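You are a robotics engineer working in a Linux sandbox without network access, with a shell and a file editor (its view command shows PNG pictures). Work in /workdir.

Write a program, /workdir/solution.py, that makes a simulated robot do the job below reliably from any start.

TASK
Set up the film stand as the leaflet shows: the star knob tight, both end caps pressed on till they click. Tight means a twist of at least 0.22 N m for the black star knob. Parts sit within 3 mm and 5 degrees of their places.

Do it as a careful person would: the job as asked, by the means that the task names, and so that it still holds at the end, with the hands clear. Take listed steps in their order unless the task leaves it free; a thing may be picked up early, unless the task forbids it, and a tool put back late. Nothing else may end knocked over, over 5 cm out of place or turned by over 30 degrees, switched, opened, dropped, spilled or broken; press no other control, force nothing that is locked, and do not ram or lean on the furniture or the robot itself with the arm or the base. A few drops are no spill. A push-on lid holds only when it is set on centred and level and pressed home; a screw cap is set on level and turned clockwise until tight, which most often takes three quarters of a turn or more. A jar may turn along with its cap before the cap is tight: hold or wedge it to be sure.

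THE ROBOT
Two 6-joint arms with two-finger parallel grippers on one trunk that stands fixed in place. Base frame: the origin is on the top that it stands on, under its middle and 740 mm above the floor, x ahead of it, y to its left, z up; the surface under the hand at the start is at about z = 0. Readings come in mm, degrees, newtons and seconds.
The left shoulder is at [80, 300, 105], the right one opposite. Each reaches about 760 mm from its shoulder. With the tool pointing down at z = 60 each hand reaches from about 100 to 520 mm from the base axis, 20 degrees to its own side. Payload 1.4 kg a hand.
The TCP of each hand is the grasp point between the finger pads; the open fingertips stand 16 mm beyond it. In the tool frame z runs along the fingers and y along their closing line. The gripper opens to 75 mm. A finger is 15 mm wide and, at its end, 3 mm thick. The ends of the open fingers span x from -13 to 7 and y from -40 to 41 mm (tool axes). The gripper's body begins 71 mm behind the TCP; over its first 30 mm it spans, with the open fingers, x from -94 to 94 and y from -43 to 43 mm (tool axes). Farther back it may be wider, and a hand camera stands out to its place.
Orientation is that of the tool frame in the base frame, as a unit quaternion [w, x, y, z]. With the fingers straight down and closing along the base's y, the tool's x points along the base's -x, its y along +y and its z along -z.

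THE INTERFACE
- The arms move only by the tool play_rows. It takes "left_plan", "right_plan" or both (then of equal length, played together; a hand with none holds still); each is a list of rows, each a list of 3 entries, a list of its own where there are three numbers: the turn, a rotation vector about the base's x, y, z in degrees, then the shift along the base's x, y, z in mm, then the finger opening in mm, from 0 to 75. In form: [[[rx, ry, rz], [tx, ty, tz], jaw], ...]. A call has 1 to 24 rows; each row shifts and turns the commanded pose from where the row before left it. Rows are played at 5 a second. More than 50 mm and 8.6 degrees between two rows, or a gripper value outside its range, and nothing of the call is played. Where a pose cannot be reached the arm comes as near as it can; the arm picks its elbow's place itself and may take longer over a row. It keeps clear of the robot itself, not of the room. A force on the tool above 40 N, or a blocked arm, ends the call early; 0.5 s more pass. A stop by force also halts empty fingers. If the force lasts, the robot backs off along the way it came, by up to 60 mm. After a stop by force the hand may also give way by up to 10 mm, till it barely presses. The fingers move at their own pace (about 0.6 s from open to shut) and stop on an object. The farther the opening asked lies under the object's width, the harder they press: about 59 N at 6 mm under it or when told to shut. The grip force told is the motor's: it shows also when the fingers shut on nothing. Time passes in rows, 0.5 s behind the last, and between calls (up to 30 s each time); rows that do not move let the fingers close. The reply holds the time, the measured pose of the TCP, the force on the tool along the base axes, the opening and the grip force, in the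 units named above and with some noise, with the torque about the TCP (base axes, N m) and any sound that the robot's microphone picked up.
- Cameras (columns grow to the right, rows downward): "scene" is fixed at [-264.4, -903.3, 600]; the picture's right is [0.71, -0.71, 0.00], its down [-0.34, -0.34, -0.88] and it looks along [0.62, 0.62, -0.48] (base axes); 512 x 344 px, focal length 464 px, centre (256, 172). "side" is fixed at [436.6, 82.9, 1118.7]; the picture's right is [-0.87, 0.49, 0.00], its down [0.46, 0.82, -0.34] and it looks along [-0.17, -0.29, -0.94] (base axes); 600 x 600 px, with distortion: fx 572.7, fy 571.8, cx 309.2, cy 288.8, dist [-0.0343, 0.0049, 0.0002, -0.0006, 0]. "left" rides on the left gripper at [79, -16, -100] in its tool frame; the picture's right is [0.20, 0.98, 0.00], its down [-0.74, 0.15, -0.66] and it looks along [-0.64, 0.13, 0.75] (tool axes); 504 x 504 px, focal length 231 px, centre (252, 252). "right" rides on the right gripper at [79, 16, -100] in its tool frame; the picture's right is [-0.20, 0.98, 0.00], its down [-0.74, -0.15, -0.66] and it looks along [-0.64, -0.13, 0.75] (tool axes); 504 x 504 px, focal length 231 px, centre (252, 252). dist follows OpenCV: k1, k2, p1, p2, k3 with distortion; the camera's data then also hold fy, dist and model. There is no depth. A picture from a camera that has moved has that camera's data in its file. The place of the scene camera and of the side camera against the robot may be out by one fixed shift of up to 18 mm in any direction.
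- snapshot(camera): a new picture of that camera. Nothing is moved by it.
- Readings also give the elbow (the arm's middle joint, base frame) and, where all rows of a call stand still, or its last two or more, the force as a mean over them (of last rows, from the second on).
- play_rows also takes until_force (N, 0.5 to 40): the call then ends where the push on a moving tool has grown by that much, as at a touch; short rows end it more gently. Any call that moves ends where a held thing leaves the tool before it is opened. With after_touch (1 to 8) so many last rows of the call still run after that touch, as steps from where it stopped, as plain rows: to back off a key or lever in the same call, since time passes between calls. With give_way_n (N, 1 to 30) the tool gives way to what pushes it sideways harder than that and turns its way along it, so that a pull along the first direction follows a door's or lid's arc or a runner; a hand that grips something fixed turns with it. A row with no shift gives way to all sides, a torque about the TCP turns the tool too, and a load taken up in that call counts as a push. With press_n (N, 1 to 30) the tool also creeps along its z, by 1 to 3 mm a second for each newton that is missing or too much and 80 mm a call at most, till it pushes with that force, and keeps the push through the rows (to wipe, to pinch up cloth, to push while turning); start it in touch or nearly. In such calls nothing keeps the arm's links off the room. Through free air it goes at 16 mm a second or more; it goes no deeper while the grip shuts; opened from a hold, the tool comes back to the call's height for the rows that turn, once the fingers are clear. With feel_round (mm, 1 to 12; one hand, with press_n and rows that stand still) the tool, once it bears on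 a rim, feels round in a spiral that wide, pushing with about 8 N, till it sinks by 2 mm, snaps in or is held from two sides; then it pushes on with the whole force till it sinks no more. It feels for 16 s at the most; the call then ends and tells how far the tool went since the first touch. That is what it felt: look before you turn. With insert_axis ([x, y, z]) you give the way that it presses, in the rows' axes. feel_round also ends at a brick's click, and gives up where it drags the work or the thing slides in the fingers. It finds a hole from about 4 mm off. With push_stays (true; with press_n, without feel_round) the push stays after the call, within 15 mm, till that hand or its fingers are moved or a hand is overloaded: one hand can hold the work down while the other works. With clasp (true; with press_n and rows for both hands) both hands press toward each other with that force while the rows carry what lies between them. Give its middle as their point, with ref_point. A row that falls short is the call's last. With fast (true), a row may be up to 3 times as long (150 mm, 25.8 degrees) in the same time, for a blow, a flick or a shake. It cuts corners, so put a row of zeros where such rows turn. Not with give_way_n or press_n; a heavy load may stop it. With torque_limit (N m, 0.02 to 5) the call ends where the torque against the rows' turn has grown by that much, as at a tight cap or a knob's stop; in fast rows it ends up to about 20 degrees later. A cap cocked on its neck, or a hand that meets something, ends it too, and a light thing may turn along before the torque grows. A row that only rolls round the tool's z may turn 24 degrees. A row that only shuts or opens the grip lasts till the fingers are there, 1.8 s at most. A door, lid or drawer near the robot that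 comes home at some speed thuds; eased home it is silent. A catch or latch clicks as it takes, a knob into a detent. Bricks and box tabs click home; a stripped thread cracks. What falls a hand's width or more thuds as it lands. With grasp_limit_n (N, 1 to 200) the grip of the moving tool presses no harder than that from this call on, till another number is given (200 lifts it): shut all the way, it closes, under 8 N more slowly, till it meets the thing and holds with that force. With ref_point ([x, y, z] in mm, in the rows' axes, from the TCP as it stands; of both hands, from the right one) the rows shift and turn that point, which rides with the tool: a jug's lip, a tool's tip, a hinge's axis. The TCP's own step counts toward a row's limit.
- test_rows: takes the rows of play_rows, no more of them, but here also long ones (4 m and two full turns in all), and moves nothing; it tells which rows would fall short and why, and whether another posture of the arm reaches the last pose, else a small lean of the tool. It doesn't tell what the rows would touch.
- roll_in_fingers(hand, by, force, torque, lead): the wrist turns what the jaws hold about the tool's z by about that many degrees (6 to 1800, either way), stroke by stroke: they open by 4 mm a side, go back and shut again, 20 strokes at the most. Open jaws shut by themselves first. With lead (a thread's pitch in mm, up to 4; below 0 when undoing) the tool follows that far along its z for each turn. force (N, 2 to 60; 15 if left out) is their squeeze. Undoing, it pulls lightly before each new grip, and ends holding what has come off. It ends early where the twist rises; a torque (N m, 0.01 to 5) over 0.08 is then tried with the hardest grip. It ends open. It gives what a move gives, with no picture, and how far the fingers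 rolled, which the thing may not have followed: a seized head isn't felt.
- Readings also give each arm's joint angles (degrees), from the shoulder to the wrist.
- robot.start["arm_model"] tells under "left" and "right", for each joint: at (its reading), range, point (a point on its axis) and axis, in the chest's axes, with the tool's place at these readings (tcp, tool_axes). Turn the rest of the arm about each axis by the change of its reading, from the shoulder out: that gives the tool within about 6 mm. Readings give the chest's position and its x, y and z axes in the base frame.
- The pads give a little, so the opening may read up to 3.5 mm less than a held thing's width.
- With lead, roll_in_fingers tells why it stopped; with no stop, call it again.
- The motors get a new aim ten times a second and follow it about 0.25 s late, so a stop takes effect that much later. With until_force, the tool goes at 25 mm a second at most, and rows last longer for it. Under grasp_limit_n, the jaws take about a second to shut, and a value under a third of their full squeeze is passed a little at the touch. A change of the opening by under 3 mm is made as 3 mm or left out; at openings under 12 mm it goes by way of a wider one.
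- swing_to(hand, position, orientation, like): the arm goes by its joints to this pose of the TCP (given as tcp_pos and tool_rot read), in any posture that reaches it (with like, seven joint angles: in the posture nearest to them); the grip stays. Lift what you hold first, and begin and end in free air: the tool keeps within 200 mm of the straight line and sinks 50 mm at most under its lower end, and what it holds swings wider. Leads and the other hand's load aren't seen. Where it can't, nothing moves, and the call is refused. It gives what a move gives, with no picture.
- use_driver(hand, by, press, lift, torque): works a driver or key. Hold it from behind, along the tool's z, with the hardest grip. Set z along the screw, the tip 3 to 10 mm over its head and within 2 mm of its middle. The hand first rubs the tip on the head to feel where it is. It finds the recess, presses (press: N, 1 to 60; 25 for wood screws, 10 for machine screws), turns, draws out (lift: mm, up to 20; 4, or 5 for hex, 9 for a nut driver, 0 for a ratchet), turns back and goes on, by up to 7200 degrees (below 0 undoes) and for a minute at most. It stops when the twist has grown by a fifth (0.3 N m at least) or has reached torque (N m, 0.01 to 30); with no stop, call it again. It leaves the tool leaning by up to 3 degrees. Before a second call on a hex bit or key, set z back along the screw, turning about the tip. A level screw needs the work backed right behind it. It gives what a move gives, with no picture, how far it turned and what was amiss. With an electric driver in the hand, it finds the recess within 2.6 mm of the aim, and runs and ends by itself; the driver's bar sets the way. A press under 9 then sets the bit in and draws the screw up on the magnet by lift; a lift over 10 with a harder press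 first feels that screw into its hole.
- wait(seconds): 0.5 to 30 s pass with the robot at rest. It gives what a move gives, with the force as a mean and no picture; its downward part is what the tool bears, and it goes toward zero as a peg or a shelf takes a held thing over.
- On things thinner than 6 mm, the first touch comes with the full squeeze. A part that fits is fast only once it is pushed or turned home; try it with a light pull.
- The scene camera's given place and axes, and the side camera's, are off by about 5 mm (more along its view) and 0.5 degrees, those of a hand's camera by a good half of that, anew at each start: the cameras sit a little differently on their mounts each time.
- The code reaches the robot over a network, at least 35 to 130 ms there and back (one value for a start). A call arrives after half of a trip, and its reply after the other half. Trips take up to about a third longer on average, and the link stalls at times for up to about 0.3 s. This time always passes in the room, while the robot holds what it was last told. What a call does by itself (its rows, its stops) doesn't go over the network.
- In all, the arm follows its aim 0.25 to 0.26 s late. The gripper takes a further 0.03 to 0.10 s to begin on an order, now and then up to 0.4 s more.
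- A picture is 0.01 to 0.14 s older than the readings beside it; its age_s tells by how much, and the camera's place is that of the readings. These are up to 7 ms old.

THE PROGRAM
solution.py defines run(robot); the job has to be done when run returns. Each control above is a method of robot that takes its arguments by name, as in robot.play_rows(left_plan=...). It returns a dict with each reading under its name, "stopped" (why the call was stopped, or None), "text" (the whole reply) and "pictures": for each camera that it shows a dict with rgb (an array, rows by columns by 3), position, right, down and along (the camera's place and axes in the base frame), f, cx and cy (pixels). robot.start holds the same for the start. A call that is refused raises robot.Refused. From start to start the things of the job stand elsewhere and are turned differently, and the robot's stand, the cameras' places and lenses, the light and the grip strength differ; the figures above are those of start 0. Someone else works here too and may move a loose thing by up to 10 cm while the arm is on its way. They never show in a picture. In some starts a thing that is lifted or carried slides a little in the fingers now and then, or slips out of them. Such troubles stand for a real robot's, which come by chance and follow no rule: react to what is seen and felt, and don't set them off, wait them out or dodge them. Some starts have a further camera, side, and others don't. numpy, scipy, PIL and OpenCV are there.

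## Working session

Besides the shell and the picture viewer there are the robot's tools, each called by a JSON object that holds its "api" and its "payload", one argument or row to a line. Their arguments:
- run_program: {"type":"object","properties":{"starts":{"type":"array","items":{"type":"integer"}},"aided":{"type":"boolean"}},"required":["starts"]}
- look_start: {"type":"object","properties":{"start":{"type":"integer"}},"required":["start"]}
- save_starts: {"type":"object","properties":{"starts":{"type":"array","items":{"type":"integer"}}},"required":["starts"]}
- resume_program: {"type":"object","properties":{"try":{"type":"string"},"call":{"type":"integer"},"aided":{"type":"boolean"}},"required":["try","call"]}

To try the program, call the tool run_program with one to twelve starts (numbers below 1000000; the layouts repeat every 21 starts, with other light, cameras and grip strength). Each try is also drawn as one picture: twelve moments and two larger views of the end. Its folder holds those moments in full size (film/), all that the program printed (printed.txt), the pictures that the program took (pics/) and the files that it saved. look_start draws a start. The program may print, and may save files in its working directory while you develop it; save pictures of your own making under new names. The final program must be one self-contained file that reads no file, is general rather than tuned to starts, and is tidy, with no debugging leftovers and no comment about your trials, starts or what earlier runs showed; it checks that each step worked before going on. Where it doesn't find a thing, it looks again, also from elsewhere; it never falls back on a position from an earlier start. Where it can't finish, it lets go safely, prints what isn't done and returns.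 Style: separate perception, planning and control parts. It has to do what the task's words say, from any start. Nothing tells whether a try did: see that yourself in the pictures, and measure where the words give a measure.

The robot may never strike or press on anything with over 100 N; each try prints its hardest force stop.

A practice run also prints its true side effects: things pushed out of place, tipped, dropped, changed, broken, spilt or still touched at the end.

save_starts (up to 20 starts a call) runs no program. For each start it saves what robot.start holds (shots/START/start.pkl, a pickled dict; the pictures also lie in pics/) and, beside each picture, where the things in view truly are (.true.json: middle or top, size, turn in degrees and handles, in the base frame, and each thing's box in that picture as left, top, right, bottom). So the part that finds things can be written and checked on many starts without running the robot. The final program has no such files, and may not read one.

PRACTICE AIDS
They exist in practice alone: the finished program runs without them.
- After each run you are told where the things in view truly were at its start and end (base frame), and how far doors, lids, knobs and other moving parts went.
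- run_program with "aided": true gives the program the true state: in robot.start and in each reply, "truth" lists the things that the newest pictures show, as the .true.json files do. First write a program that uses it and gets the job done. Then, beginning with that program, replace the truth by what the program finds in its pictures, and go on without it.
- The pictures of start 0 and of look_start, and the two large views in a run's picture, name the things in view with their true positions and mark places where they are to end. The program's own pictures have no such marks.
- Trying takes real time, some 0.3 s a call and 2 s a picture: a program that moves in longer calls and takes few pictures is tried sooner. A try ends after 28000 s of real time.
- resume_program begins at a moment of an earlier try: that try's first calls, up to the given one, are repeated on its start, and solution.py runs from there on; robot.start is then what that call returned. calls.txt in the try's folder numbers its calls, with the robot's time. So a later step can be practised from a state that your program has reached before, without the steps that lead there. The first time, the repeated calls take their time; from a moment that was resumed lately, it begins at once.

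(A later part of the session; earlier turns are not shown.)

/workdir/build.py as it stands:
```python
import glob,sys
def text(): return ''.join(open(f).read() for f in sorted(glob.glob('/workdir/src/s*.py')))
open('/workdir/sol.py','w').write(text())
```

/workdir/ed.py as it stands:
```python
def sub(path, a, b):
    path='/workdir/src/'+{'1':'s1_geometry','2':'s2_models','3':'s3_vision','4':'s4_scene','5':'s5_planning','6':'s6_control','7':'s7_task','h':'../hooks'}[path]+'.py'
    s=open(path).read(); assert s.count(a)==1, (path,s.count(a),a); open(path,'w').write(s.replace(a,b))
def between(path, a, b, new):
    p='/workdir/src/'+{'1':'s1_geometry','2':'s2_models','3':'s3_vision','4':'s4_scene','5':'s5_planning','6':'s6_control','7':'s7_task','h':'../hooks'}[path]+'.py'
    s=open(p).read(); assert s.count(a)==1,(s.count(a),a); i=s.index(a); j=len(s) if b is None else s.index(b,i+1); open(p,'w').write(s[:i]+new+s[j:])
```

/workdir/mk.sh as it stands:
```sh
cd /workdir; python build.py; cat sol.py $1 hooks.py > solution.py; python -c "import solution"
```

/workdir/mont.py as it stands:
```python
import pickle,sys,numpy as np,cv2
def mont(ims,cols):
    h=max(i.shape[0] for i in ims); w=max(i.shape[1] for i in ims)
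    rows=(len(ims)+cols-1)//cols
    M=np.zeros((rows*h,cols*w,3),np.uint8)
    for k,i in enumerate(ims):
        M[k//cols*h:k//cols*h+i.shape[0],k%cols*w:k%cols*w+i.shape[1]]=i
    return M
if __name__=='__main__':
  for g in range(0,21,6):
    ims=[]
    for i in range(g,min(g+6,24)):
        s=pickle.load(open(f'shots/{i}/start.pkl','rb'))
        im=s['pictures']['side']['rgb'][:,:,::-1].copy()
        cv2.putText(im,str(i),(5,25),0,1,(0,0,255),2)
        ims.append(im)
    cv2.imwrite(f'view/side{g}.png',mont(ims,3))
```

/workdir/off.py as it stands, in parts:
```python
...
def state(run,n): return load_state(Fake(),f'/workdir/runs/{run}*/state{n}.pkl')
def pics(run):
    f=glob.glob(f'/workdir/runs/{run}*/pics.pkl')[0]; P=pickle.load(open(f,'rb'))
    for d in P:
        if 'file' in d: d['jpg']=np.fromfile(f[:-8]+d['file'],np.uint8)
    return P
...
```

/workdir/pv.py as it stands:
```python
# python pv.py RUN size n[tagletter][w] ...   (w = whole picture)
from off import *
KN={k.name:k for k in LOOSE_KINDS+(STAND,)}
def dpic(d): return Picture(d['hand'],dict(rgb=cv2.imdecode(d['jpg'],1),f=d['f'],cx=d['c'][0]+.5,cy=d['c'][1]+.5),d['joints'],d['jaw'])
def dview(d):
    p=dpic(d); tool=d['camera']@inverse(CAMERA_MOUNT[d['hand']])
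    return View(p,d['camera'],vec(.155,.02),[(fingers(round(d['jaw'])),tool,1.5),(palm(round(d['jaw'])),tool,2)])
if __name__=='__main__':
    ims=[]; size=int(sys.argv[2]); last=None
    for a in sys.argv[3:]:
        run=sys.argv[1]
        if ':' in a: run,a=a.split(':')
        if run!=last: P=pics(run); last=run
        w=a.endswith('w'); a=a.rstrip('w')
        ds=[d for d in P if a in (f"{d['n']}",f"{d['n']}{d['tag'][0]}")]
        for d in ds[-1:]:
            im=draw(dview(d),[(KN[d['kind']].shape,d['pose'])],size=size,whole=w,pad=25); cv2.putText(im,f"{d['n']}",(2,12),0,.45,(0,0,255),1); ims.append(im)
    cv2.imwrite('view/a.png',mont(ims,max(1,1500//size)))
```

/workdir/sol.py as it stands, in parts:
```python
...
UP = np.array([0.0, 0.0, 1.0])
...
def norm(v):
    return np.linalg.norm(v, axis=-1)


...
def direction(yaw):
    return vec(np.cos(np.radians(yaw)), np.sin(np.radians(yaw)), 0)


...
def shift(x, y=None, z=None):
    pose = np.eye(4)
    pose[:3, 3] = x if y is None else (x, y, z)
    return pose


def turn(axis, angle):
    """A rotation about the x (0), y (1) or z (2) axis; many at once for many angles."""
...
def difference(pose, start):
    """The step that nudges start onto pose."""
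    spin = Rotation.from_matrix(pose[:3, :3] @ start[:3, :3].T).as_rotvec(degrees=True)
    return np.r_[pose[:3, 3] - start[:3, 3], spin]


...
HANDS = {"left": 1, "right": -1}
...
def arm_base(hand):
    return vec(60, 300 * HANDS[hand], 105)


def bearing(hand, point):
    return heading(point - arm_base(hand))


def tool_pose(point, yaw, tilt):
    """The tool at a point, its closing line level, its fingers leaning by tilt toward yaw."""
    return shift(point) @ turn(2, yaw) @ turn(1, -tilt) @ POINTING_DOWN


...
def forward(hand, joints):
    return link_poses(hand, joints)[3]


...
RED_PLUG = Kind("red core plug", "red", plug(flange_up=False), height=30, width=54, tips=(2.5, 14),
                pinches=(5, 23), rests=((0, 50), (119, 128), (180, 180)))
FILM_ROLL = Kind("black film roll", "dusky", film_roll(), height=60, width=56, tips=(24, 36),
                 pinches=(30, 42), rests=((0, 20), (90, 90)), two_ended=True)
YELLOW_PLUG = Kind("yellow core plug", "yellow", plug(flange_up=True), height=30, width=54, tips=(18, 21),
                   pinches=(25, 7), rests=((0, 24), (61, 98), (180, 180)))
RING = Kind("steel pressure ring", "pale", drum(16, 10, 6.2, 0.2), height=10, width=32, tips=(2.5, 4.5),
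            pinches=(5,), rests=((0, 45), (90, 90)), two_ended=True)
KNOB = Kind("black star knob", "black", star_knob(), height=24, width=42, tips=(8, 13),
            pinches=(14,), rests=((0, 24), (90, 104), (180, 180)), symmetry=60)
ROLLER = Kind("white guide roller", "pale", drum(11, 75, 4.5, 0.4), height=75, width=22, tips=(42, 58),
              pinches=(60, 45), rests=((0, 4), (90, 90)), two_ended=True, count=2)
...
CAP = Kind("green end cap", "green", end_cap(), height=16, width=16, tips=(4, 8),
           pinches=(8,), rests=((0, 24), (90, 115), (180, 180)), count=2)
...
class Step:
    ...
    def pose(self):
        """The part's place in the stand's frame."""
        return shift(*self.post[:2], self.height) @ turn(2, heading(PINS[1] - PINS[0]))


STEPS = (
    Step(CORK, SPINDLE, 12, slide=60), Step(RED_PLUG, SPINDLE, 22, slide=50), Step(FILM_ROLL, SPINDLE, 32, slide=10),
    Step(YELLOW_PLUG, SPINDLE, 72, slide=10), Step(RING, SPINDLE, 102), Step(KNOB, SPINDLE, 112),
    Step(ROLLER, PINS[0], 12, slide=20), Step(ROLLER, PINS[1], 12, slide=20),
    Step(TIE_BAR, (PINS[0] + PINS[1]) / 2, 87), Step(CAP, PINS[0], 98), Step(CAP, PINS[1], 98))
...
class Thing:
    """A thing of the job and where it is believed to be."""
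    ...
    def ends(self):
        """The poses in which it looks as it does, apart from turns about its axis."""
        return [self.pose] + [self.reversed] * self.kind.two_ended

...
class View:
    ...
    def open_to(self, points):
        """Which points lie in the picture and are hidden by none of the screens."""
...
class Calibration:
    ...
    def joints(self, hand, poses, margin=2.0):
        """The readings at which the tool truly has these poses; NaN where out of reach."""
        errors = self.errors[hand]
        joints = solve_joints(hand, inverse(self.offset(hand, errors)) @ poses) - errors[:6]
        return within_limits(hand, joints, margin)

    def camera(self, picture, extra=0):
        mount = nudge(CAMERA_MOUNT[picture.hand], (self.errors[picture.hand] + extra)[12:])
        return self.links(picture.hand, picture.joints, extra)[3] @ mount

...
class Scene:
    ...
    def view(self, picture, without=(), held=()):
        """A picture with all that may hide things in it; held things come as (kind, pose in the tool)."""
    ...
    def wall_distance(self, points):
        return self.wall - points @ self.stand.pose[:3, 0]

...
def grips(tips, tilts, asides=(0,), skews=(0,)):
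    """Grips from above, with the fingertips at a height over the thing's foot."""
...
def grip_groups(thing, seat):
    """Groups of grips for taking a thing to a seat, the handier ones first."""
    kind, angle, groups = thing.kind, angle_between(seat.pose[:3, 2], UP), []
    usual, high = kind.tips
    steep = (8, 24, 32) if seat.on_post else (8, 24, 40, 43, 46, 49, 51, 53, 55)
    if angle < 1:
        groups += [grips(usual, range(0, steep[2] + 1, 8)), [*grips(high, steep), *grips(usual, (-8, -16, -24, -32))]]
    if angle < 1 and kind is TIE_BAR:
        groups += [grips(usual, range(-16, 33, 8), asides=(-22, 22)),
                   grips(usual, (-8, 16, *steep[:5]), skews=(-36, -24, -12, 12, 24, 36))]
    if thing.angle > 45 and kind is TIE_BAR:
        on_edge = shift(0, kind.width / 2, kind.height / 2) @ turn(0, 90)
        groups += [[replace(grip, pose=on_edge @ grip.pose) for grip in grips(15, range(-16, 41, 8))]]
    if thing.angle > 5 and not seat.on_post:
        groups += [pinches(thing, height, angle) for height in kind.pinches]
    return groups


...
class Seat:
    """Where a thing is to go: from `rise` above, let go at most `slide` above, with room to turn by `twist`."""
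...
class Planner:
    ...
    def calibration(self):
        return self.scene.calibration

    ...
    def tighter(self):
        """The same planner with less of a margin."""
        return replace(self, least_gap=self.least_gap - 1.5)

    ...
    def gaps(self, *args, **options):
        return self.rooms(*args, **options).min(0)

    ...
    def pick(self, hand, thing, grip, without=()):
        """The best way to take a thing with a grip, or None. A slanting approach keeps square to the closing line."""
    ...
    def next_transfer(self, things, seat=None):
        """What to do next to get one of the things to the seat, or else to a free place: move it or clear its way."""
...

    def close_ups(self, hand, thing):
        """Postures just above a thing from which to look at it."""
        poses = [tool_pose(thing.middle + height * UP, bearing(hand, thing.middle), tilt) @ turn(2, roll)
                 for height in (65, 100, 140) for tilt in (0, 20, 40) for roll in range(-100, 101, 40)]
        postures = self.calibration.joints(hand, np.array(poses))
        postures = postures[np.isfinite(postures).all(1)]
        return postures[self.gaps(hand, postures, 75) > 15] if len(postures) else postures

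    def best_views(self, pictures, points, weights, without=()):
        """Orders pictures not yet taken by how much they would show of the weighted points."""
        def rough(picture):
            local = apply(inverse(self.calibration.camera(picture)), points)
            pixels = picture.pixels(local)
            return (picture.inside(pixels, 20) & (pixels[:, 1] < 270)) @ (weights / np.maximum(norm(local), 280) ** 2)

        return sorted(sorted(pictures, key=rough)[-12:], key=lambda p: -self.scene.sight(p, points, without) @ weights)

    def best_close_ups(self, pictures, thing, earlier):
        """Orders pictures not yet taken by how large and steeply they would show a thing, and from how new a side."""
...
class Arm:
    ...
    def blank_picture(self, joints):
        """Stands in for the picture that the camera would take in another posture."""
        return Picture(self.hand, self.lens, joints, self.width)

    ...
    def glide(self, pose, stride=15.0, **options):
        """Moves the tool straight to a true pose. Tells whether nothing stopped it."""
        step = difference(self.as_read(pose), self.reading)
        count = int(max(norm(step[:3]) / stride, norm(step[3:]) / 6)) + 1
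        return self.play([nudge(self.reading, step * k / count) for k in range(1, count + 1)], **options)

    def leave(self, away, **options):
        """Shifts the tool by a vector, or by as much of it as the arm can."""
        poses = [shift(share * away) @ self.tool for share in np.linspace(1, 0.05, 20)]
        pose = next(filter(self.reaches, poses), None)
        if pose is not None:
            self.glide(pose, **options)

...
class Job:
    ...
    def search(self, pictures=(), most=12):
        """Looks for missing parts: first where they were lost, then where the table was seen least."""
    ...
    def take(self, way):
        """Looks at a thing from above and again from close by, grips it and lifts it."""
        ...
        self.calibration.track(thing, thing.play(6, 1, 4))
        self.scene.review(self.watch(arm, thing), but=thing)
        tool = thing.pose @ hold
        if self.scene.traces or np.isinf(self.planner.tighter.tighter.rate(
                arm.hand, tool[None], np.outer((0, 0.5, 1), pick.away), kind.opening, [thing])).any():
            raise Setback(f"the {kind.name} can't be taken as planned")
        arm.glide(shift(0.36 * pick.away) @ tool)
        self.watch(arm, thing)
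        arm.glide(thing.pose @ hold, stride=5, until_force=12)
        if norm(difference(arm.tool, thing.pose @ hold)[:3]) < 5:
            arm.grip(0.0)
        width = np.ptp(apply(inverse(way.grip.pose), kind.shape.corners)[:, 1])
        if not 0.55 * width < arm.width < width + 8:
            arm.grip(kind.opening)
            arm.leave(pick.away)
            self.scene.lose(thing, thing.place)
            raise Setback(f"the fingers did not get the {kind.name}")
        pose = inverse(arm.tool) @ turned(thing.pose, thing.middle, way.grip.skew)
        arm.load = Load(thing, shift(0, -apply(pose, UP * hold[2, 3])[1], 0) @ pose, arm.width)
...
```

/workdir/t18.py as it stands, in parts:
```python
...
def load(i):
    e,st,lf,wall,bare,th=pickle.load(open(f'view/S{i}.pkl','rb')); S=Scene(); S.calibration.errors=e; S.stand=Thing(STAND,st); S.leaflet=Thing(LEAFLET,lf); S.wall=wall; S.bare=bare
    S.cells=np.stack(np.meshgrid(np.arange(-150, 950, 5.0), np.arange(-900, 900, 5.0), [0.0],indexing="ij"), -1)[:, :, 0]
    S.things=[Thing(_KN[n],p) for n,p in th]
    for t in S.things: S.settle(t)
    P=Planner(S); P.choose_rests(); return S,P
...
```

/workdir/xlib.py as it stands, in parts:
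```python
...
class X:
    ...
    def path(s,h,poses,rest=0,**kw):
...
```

```bash
cd /workdir; sed -n 118,125p runs/057_start404/calls.txt | cut -c1-400; python -W ignore pv.py 057_start404 480 115w 118w 120w 126fw 113fw 128fw; cat > t64.py <<'EOF'
from off import *
J,_=state('057_start404',116); S=J.scene; P=J.planner
t=[t for t in S.things if t.kind is FILM_ROLL][0]
print(t.place, S.wall_distance(t.place), [len(P.close_ups(h,t)) for h in HANDS])
EOF
python -W ignore t64.py
```

```text
118 247.0 s snapshot
119 248.8 s play_rows
120 248.8 s snapshot
121 250.8 s play_rows
122 251.8 s play_rows
123 254.1 s play_rows
124 256.7 s play_rows
125 261.1 s play_rows
[700.11 245.58   2.15] 213.15747712252295 [0, 0]
```

View /workdir/view/a.png

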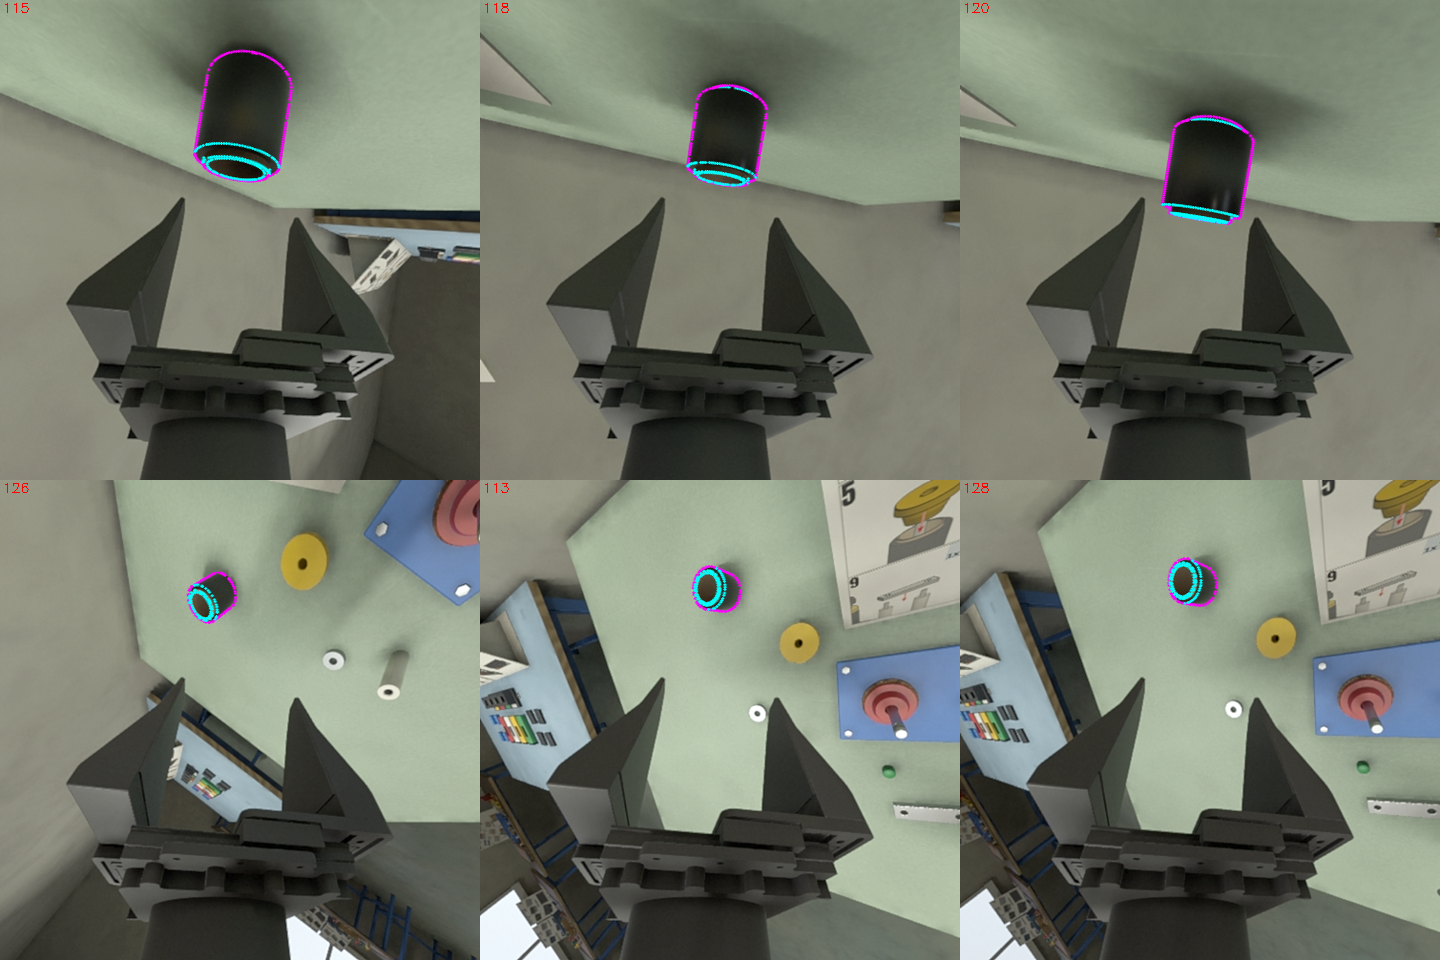

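```bash
cd /workdir; cat > t65.py <<'EOF'
from off import *
import re,os
# shortfall of the last approach in take(): goal = reading at the 2nd look + rows
rows=[]
for run in sorted(os.path.basename(d) for d in glob.glob('runs/05[1-7]*') if os.path.exists(d+'/pics.pkl')):
    P=pickle.load(open(f'runs/{run}/pics.pkl','rb')); byn={d['n']:d for d in P}
    for l in open(f'runs/{run}/log.txt'):
        m=re.match(r"\[(\d+) \d+s\] +(ODD)? *([lr]) \d+ \[(.*?)\] \{'until_force': 12\} \[(.*?)\]",l)
        if m and int(m[1])-1 in byn:
            d=byn[int(m[1])-1]; a=forward(d['hand'],d['joints'])[:3,3]; s=np.array(m[4].split(),float); e=np.array(m[5].split(','),float)
            rows.append((norm(e-a-s),run,int(m[1]),(e-a-s).round(1),d['joints'][2].round(),d['kind'],m[2]))
rows.sort(key=lambda r:-r[0])
for r in rows[:25]: print(f'{r[0]:.1f}',*r[1:])
E=np.array([(r[0],r[4]) for r in rows])
for lo,hi in ((30,36),(36,45),(45,60),(60,180)):
    k=(E[:,1]>=lo)&(E[:,1]<hi); print(lo,hi,k.sum(),np.percentile(E[k,0],[50,90,100]).round(1))
EOF
python -W ignore t65.py
```

```text
6.4 057_start401 117 [2.7 1.2 5.6] 47.0 black film roll None
6.2 057_start404 121 [ 5.6 -0.2  2.7] 42.0 black film roll None
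5.4 057_start402 300 [2.4 0.8 4.8] 53.0 white guide roller None
5.0 057_start411 120 [-1.9 -0.4 -4.5] 48.0 yellow core plug None
4.7 057_start409 187 [ 0.  -1.7  4.4] 57.0 black star knob None
4.6 051_start303 312 [ 2.  -0.7  4.1] 135.0 white guide roller ODD
4.5 057_start403 141 [-2.  -3.9  1.2] 66.0 steel pressure ring None
4.5 051_start305 332 [-0.4 -1.   4.3] 57.0 green end cap None
4.4 051_start302 190 [ 0.9 -0.5  4.3] 141.0 black star knob ODD
4.4 056_start315 254 [ 0.7 -2.   3.9] 59.0 black star knob None
4.4 056_start320 382 [ 2.1 -3.1  2.3] 82.0 white guide roller None
4.3 057_start403 166 [-1.6 -3.5  1.9] 110.0 black star knob None
4.2 051_start309 99 [ 0.9 -0.3  4.1] 56.0 black film roll None
4.2 056_start320 200 [-2.4  0.6 -3.4] 55.0 yellow core plug None
4.2 051_start301 88 [ 1.6 -0.9  3.8] 56.0 red core plug None
4.1 057_start409 286 [ 3.4 -2.1  1. ] 52.0 white guide roller None
4.0 051_start310 141 [1.5 0.4 3.7] 65.0 steel pressure ring None
4.0 051_start307 306 [ 3.6 -1.4  1. ] 103.0 white guide roller None
4.0 056_start312 266 [ 2.4 -2.8  1.5] 52.0 black star knob None
4.0 051_start309 353 [-0.2 -2.4  3.1] 85.0 white guide roller None
3.9 057_start407 295 [ 0.7 -2.9  2.6] 76.0 white guide roller None
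3.9 057_start403 287 [ 1.7  2.4 -2.5] 69.0 white guide roller None
3.8 056_start312 96 [0.5 1.2 3.6] 64.0 red core plug None
3.8 056_start319 156 [ 1.1 -0.2  3.7] 81.0 black film roll None
3.7 057_start410 120 [-0.6  0.5 -3.6] 68.0 yellow core plug NoneTraceback (most recent call last):
  File "/workdir/t65.py", line 16, in <module>
    k=(E[:,1]>=lo)&(E[:,1]<hi); print(lo,hi,k.sum(),np.percentile(E[k,0],[50,90,100]).round(1))
                                                    ~~~~~~~~~~~~~^^^^^^^^^^^^^^^^^^^^
    return _quantile_unchecked(
        a, q, axis, out, overwrite_input, method, keepdims, weights)
    return _ureduce(a,
                    func=_quantile_ureduce_func,
    ...<5 lines>...
                    overwrite_input=overwrite_input,
                    method=method)
    r = func(a, **kwargs)
    result = _quantile(arr,
                       quantiles=q,
    ...<2 lines>...
                       out=out,
                       weights=wgt)
    slices_having_nans = np.isnan(arr[-1, ...])
                                  ~~~^^^^^^^^^
IndexError: index -1 is out of bounds for axis 0 with size 0
```

```bash
cd /workdir; cat > t66.py <<'EOF'
import re,glob,collections,numpy as np
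D=collections.defaultdict(list)
for f in glob.glob('runs/04[5-9]*/log.txt')+glob.glob('runs/05*/log.txt'):
    for l in open(f):
        m=re.match(r"\[\d+ \d+s\] (obs|load|seat 0) (.*?) (s(\d\.\d+)|None)",l)
        if m: D[m[1],m[2]].append(float(m[4]) if m[4] else np.nan)
        if 'parts' in l and 'again' in l:
            m=re.search(r"\| (.*?) \[.*? q(\d\.\d+)",l)
            if m: D['again',m[1]].append(float(m[2]))
for k in sorted(D):
    v=np.array(D[k]); print(k,len(v),'None',np.isnan(v).sum(),np.nanpercentile(v,[0,2,10,50]).round(2))
EOF
python t66.py
```

```text
('again', 'black film roll') 12 None 0 [0.66 0.67 0.72 0.83]
('again', 'black star knob') 8 None 0 [0.74 0.74 0.75 0.78]
('again', 'cork brake disc') 10 None 0 [0.88 0.88 0.9  0.93]
('again', 'green end cap') 48 None 0 [0.7  0.71 0.74 0.93]
('again', 'red core plug') 12 None 0 [0.71 0.72 0.77 0.82]
('again', 'steel pressure ring') 8 None 0 [0.77 0.77 0.78 0.82]
('again', 'tie bar') 4 None 0 [0.81 0.81 0.82 0.86]
('again', 'white guide roller') 14 None 0 [0.75 0.76 0.78 0.85]
('again', 'yellow core plug') 7 None 0 [0.84 0.85 0.87 0.91]
('load', 'black film roll') 344 None 0 [0.58 0.68 0.71 0.78]
('load', 'black star knob') 345 None 0 [0.57 0.6  0.65 0.74]
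('load', 'cork brake disc') 363 None 0 [0.71 0.76 0.84 0.9 ]
('load', 'green end cap') 854 None 0 [0.55 0.76 0.9  1.  ]
('load', 'red core plug') 386 None 0 [0.55 0.7  0.77 0.86]
('load', 'steel pressure ring') 327 None 0 [0.56 0.67 0.72 0.8 ]
('load', 'tie bar') 324 None 0 [0.64 0.66 0.71 0.76]
('load', 'white guide roller') 684 None 0 [0.59 0.64 0.72 0.82]
('load', 'yellow core plug') 327 None 0 [0.59 0.75 0.84 0.89]
('obs', 'black film roll') 157 None 3 [0.55 0.6  0.68 0.78]
('obs', 'black star knob') 152 None 2 [0.56 0.63 0.68 0.77]
('obs', 'cork brake disc') 136 None 3 [0.84 0.89 0.91 0.95]
('obs', 'film stand') 1225 None 3 [0.65 0.72 0.81 0.93]
('obs', 'green end cap') 345 None 13 [0.6  0.69 0.85 1.  ]
('obs', 'red core plug') 175 None 3 [0.67 0.71 0.78 0.88]
('obs', 'steel pressure ring') 131 None 3 [0.58 0.64 0.68 0.79]
('obs', 'tie bar') 116 None 0 [0.6  0.7  0.73 0.83]
('obs', 'white guide roller') 277 None 1 [0.66 0.72 0.79 0.89]
('obs', 'yellow core plug') 126 None 3 [0.71 0.81 0.87 0.93]
('seat 0', 'black film roll') 58 None 0 [0.16 0.17 0.72 0.94]
('seat 0', 'black star knob') 54 None 0 [0.16 0.21 0.72 0.81]
('seat 0', 'cork brake disc') 59 None 0 [0.91 0.91 0.92 0.94]
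('seat 0', 'green end cap') 115 None 9 [0.3  0.34 0.86 1.  ]
('seat 0', 'red core plug') 66 None 0 [0.18 0.32 0.75 0.86]
('seat 0', 'steel pressure ring') 55 None 0 [0.17 0.17 0.86 0.92]
('seat 0', 'tie bar') 51 None 0 [0.69 0.7  0.74 0.84]
('seat 0', 'white guide roller') 108 None 0 [0.   0.33 0.89 0.95]
('seat 0', 'yellow core plug') 55 None 0 [0.81 0.82 0.94 0.96]
```

```bash
cd /workdir; cat > /tmp/e.py <<'EOF'
from ed import *
between('5','    def close_ups(','    def best_views(','''    def close_ups(self, hand, thing):
        """Postures just above a thing, or else short of it, from which to look at it."""
        yaw = bearing(hand, thing.middle)
        for short in (0, 50, 100):
            poses = [tool_pose(thing.middle + height * UP - short * direction(yaw), yaw, tilt) @ turn(2, roll)
                     for height in (65, 100, 140) for tilt in (0, 20, 40) for roll in range(-100, 101, 40)]
            postures = self.calibration.joints(hand, np.array(poses))
            postures = postures[np.isfinite(postures).all(1)]
            postures = postures[self.gaps(hand, postures, 75) > 15] if len(postures) else postures
            if len(postures) > 3:
                break
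        return postures

''')
sub('6','''    def leave(self, away''','''    def home_in(self, pose, **options):
        """Glides to a true pose, making up for the joints' friction too. Gives how far off the tool ends."""
        for _ in range(3):
            free, miss = self.glide(pose, **options), norm(difference(self.tool, pose)[:3])
            if miss < 3 or not free:
                break
        return miss

    def leave(self, away''')
sub('7','''        arm.glide(thing.pose @ hold, stride=5, until_force=12)
        if norm(difference(arm.tool, thing.pose @ hold)[:3]) < 5:
''','''        if arm.home_in(thing.pose @ hold, stride=5, until_force=12) < 5:
''')
EOF
python /tmp/e.py; python build.py; cat > t67.py <<'EOF'
from off import *
J,_=state('057_start404',116); S=J.scene; P=J.planner
t=[t for t in S.things if t.kind is FILM_ROLL][0]
print(t.place, S.wall_distance(t.place), [len(P.close_ups(h,t)) for h in HANDS])
S.things=[]; S.wall=3000
for kind in (FILM_ROLL,ROLLER,YELLOW_PLUG,KNOB,RED_PLUG,CAP,RING):
    out=[]
    for tilt in (40,46,49,51,55,59,63,67,71):
        g=next(grips(kind.tips[1],(tilt,))); best=0
        for r in range(590,740,5):
            th=Thing(kind,shift(arm_base('left')*(1,1,0)+direction(10)*r))
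            if P.tighter.pick('left',th,g): best=r
        out.append(best)
    print(kind.name,out)
EOF
python -W ignore t67.py | grep -v '^\['
```

```text
black film roll [615, 640, 655, 665, 680, 695, 0, 0, 0]
white guide roller [605, 635, 650, 655, 675, 690, 705, 720, 0]
yellow core plug [620, 645, 660, 665, 685, 0, 0, 0, 0]
black star knob [620, 645, 660, 665, 0, 0, 0, 0, 0]
red core plug [620, 645, 660, 670, 0, 0, 0, 0, 0]
green end cap [620, 650, 660, 0, 0, 0, 0, 0, 0]
steel pressure ring [625, 650, 660, 0, 0, 0, 0, 0, 0]
```

```bash
cd /workdir; cat > /tmp/e.py <<'EOF'
from ed import *
sub('5','(8, 24, 40, 43, 46, 49, 51, 53, 55)','(8, 24, 40, 43, 46, 49, 51, 53, 55, 59, 63)')
EOF
python /tmp/e.py; python build.py; cat > t68.py <<'EOF'
from off import *
import time
J,_=state('057_start404',116); S=J.scene; P=J.planner
t=[t for t in S.things if t.kind is FILM_ROLL][0]
print('close',[len(P.close_ups(h,t)) for h in HANDS])
B=[J.arms['left'].blank_picture(j) for j in P.close_ups('left',t)]
for b in P.best_close_ups(B,t,[])[:3]: print('view',b.joints.round(),norm(S.calibration.camera(b)[:3,3]-t.middle).round(),S.view(b,[t]).open_to(t.inside).mean())
for kind,step in ((FILM_ROLL,STEPS[2]),(ROLLER,STEPS[6])):
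  for r in (660,675,690,700):
    S.things.remove(t); t=Thing(kind,shift(arm_base('left')*(1,1,0)+direction(-5)*r)); S.things.append(t)
    seat=Seat(S.stand.pose@step.pose,step.depth+11,step.slide,on_post=True); t0=time.time()
    print('r',r,kind.name); P.next_transfer([t],seat) or P.tighter.next_transfer([t],seat); print('time',round(time.time()-t0))
EOF
python -W ignore t68.py
```

```text
close [6, 0]
view [ 0. 43. 59. 42. -3. 98.] 231.0 1.0
view [ 0. 45. 47. 53. -3. 98.] 266.0 1.0
view [-10.  45.  47.  53.   4. -94.] 260.0 1.0
r 660 black film roll
[116 0s] PLAN black film roll [717.49 242.48   0.  ] left tilt 59 cost 25.8 lift 30/30 back 39 skew 0 from 0deg/tool 59 PARK [110.   0.   0.] at 0deg
time 11
r 675 black film roll
[116 0s] PLAN black film roll [732.43 241.17   0.  ] left tilt 59 cost 22.4 lift 30/30 back 0 skew 0 from 0deg/tool 59 PARK [110.   0.   0.] at 0deg
time 40
r 690 black film roll
[116 0s] PLAN yellow core plug [542.69 238.68   0.  ] left tilt 24 cost 4.6 lift 30/30 back 0 skew 0 from 0deg/tool 24 PARK [510. 300.   0.] at 0deg
time 53
r 700 black film roll
[116 0s] PLAN None
[116 0s] PLAN None
time 84
r 660 white guide roller
[116 0s] PLAN white guide roller [717.49 242.48   0.  ] left tilt 53 cost 21.1 lift 30/30 back 45 skew 0 from 0deg/tool 53 PARK [370. 340.   0.] at 0deg
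time 4
r 675 white guide roller
[116 0s] PLAN white guide roller [732.43 241.17   0.  ] left tilt 55 cost 22.7 lift 30/30 back 45 skew 0 from 0deg/tool 55 PARK [370. 340.   0.] at 0deg
time 4
r 690 white guide roller
[116 0s] PLAN white guide roller [747.37 239.86   0.  ] left tilt 63 cost 22.5 lift 30/30 back 0 skew 0 from 0deg/tool 63 PARK [370. 340.   0.] at 0deg
time 3
r 700 white guide roller
[116 0s] PLAN white guide roller [757.34 238.99   0.  ] left tilt 63 cost 27.0 lift 30/30 back 45 skew 0 from 0deg/tool 63 PARK [370. 340.   0.] at 0deg
time 4
```

```bash
cd /workdir; bash mk.sh
```

```text
(no output)
```

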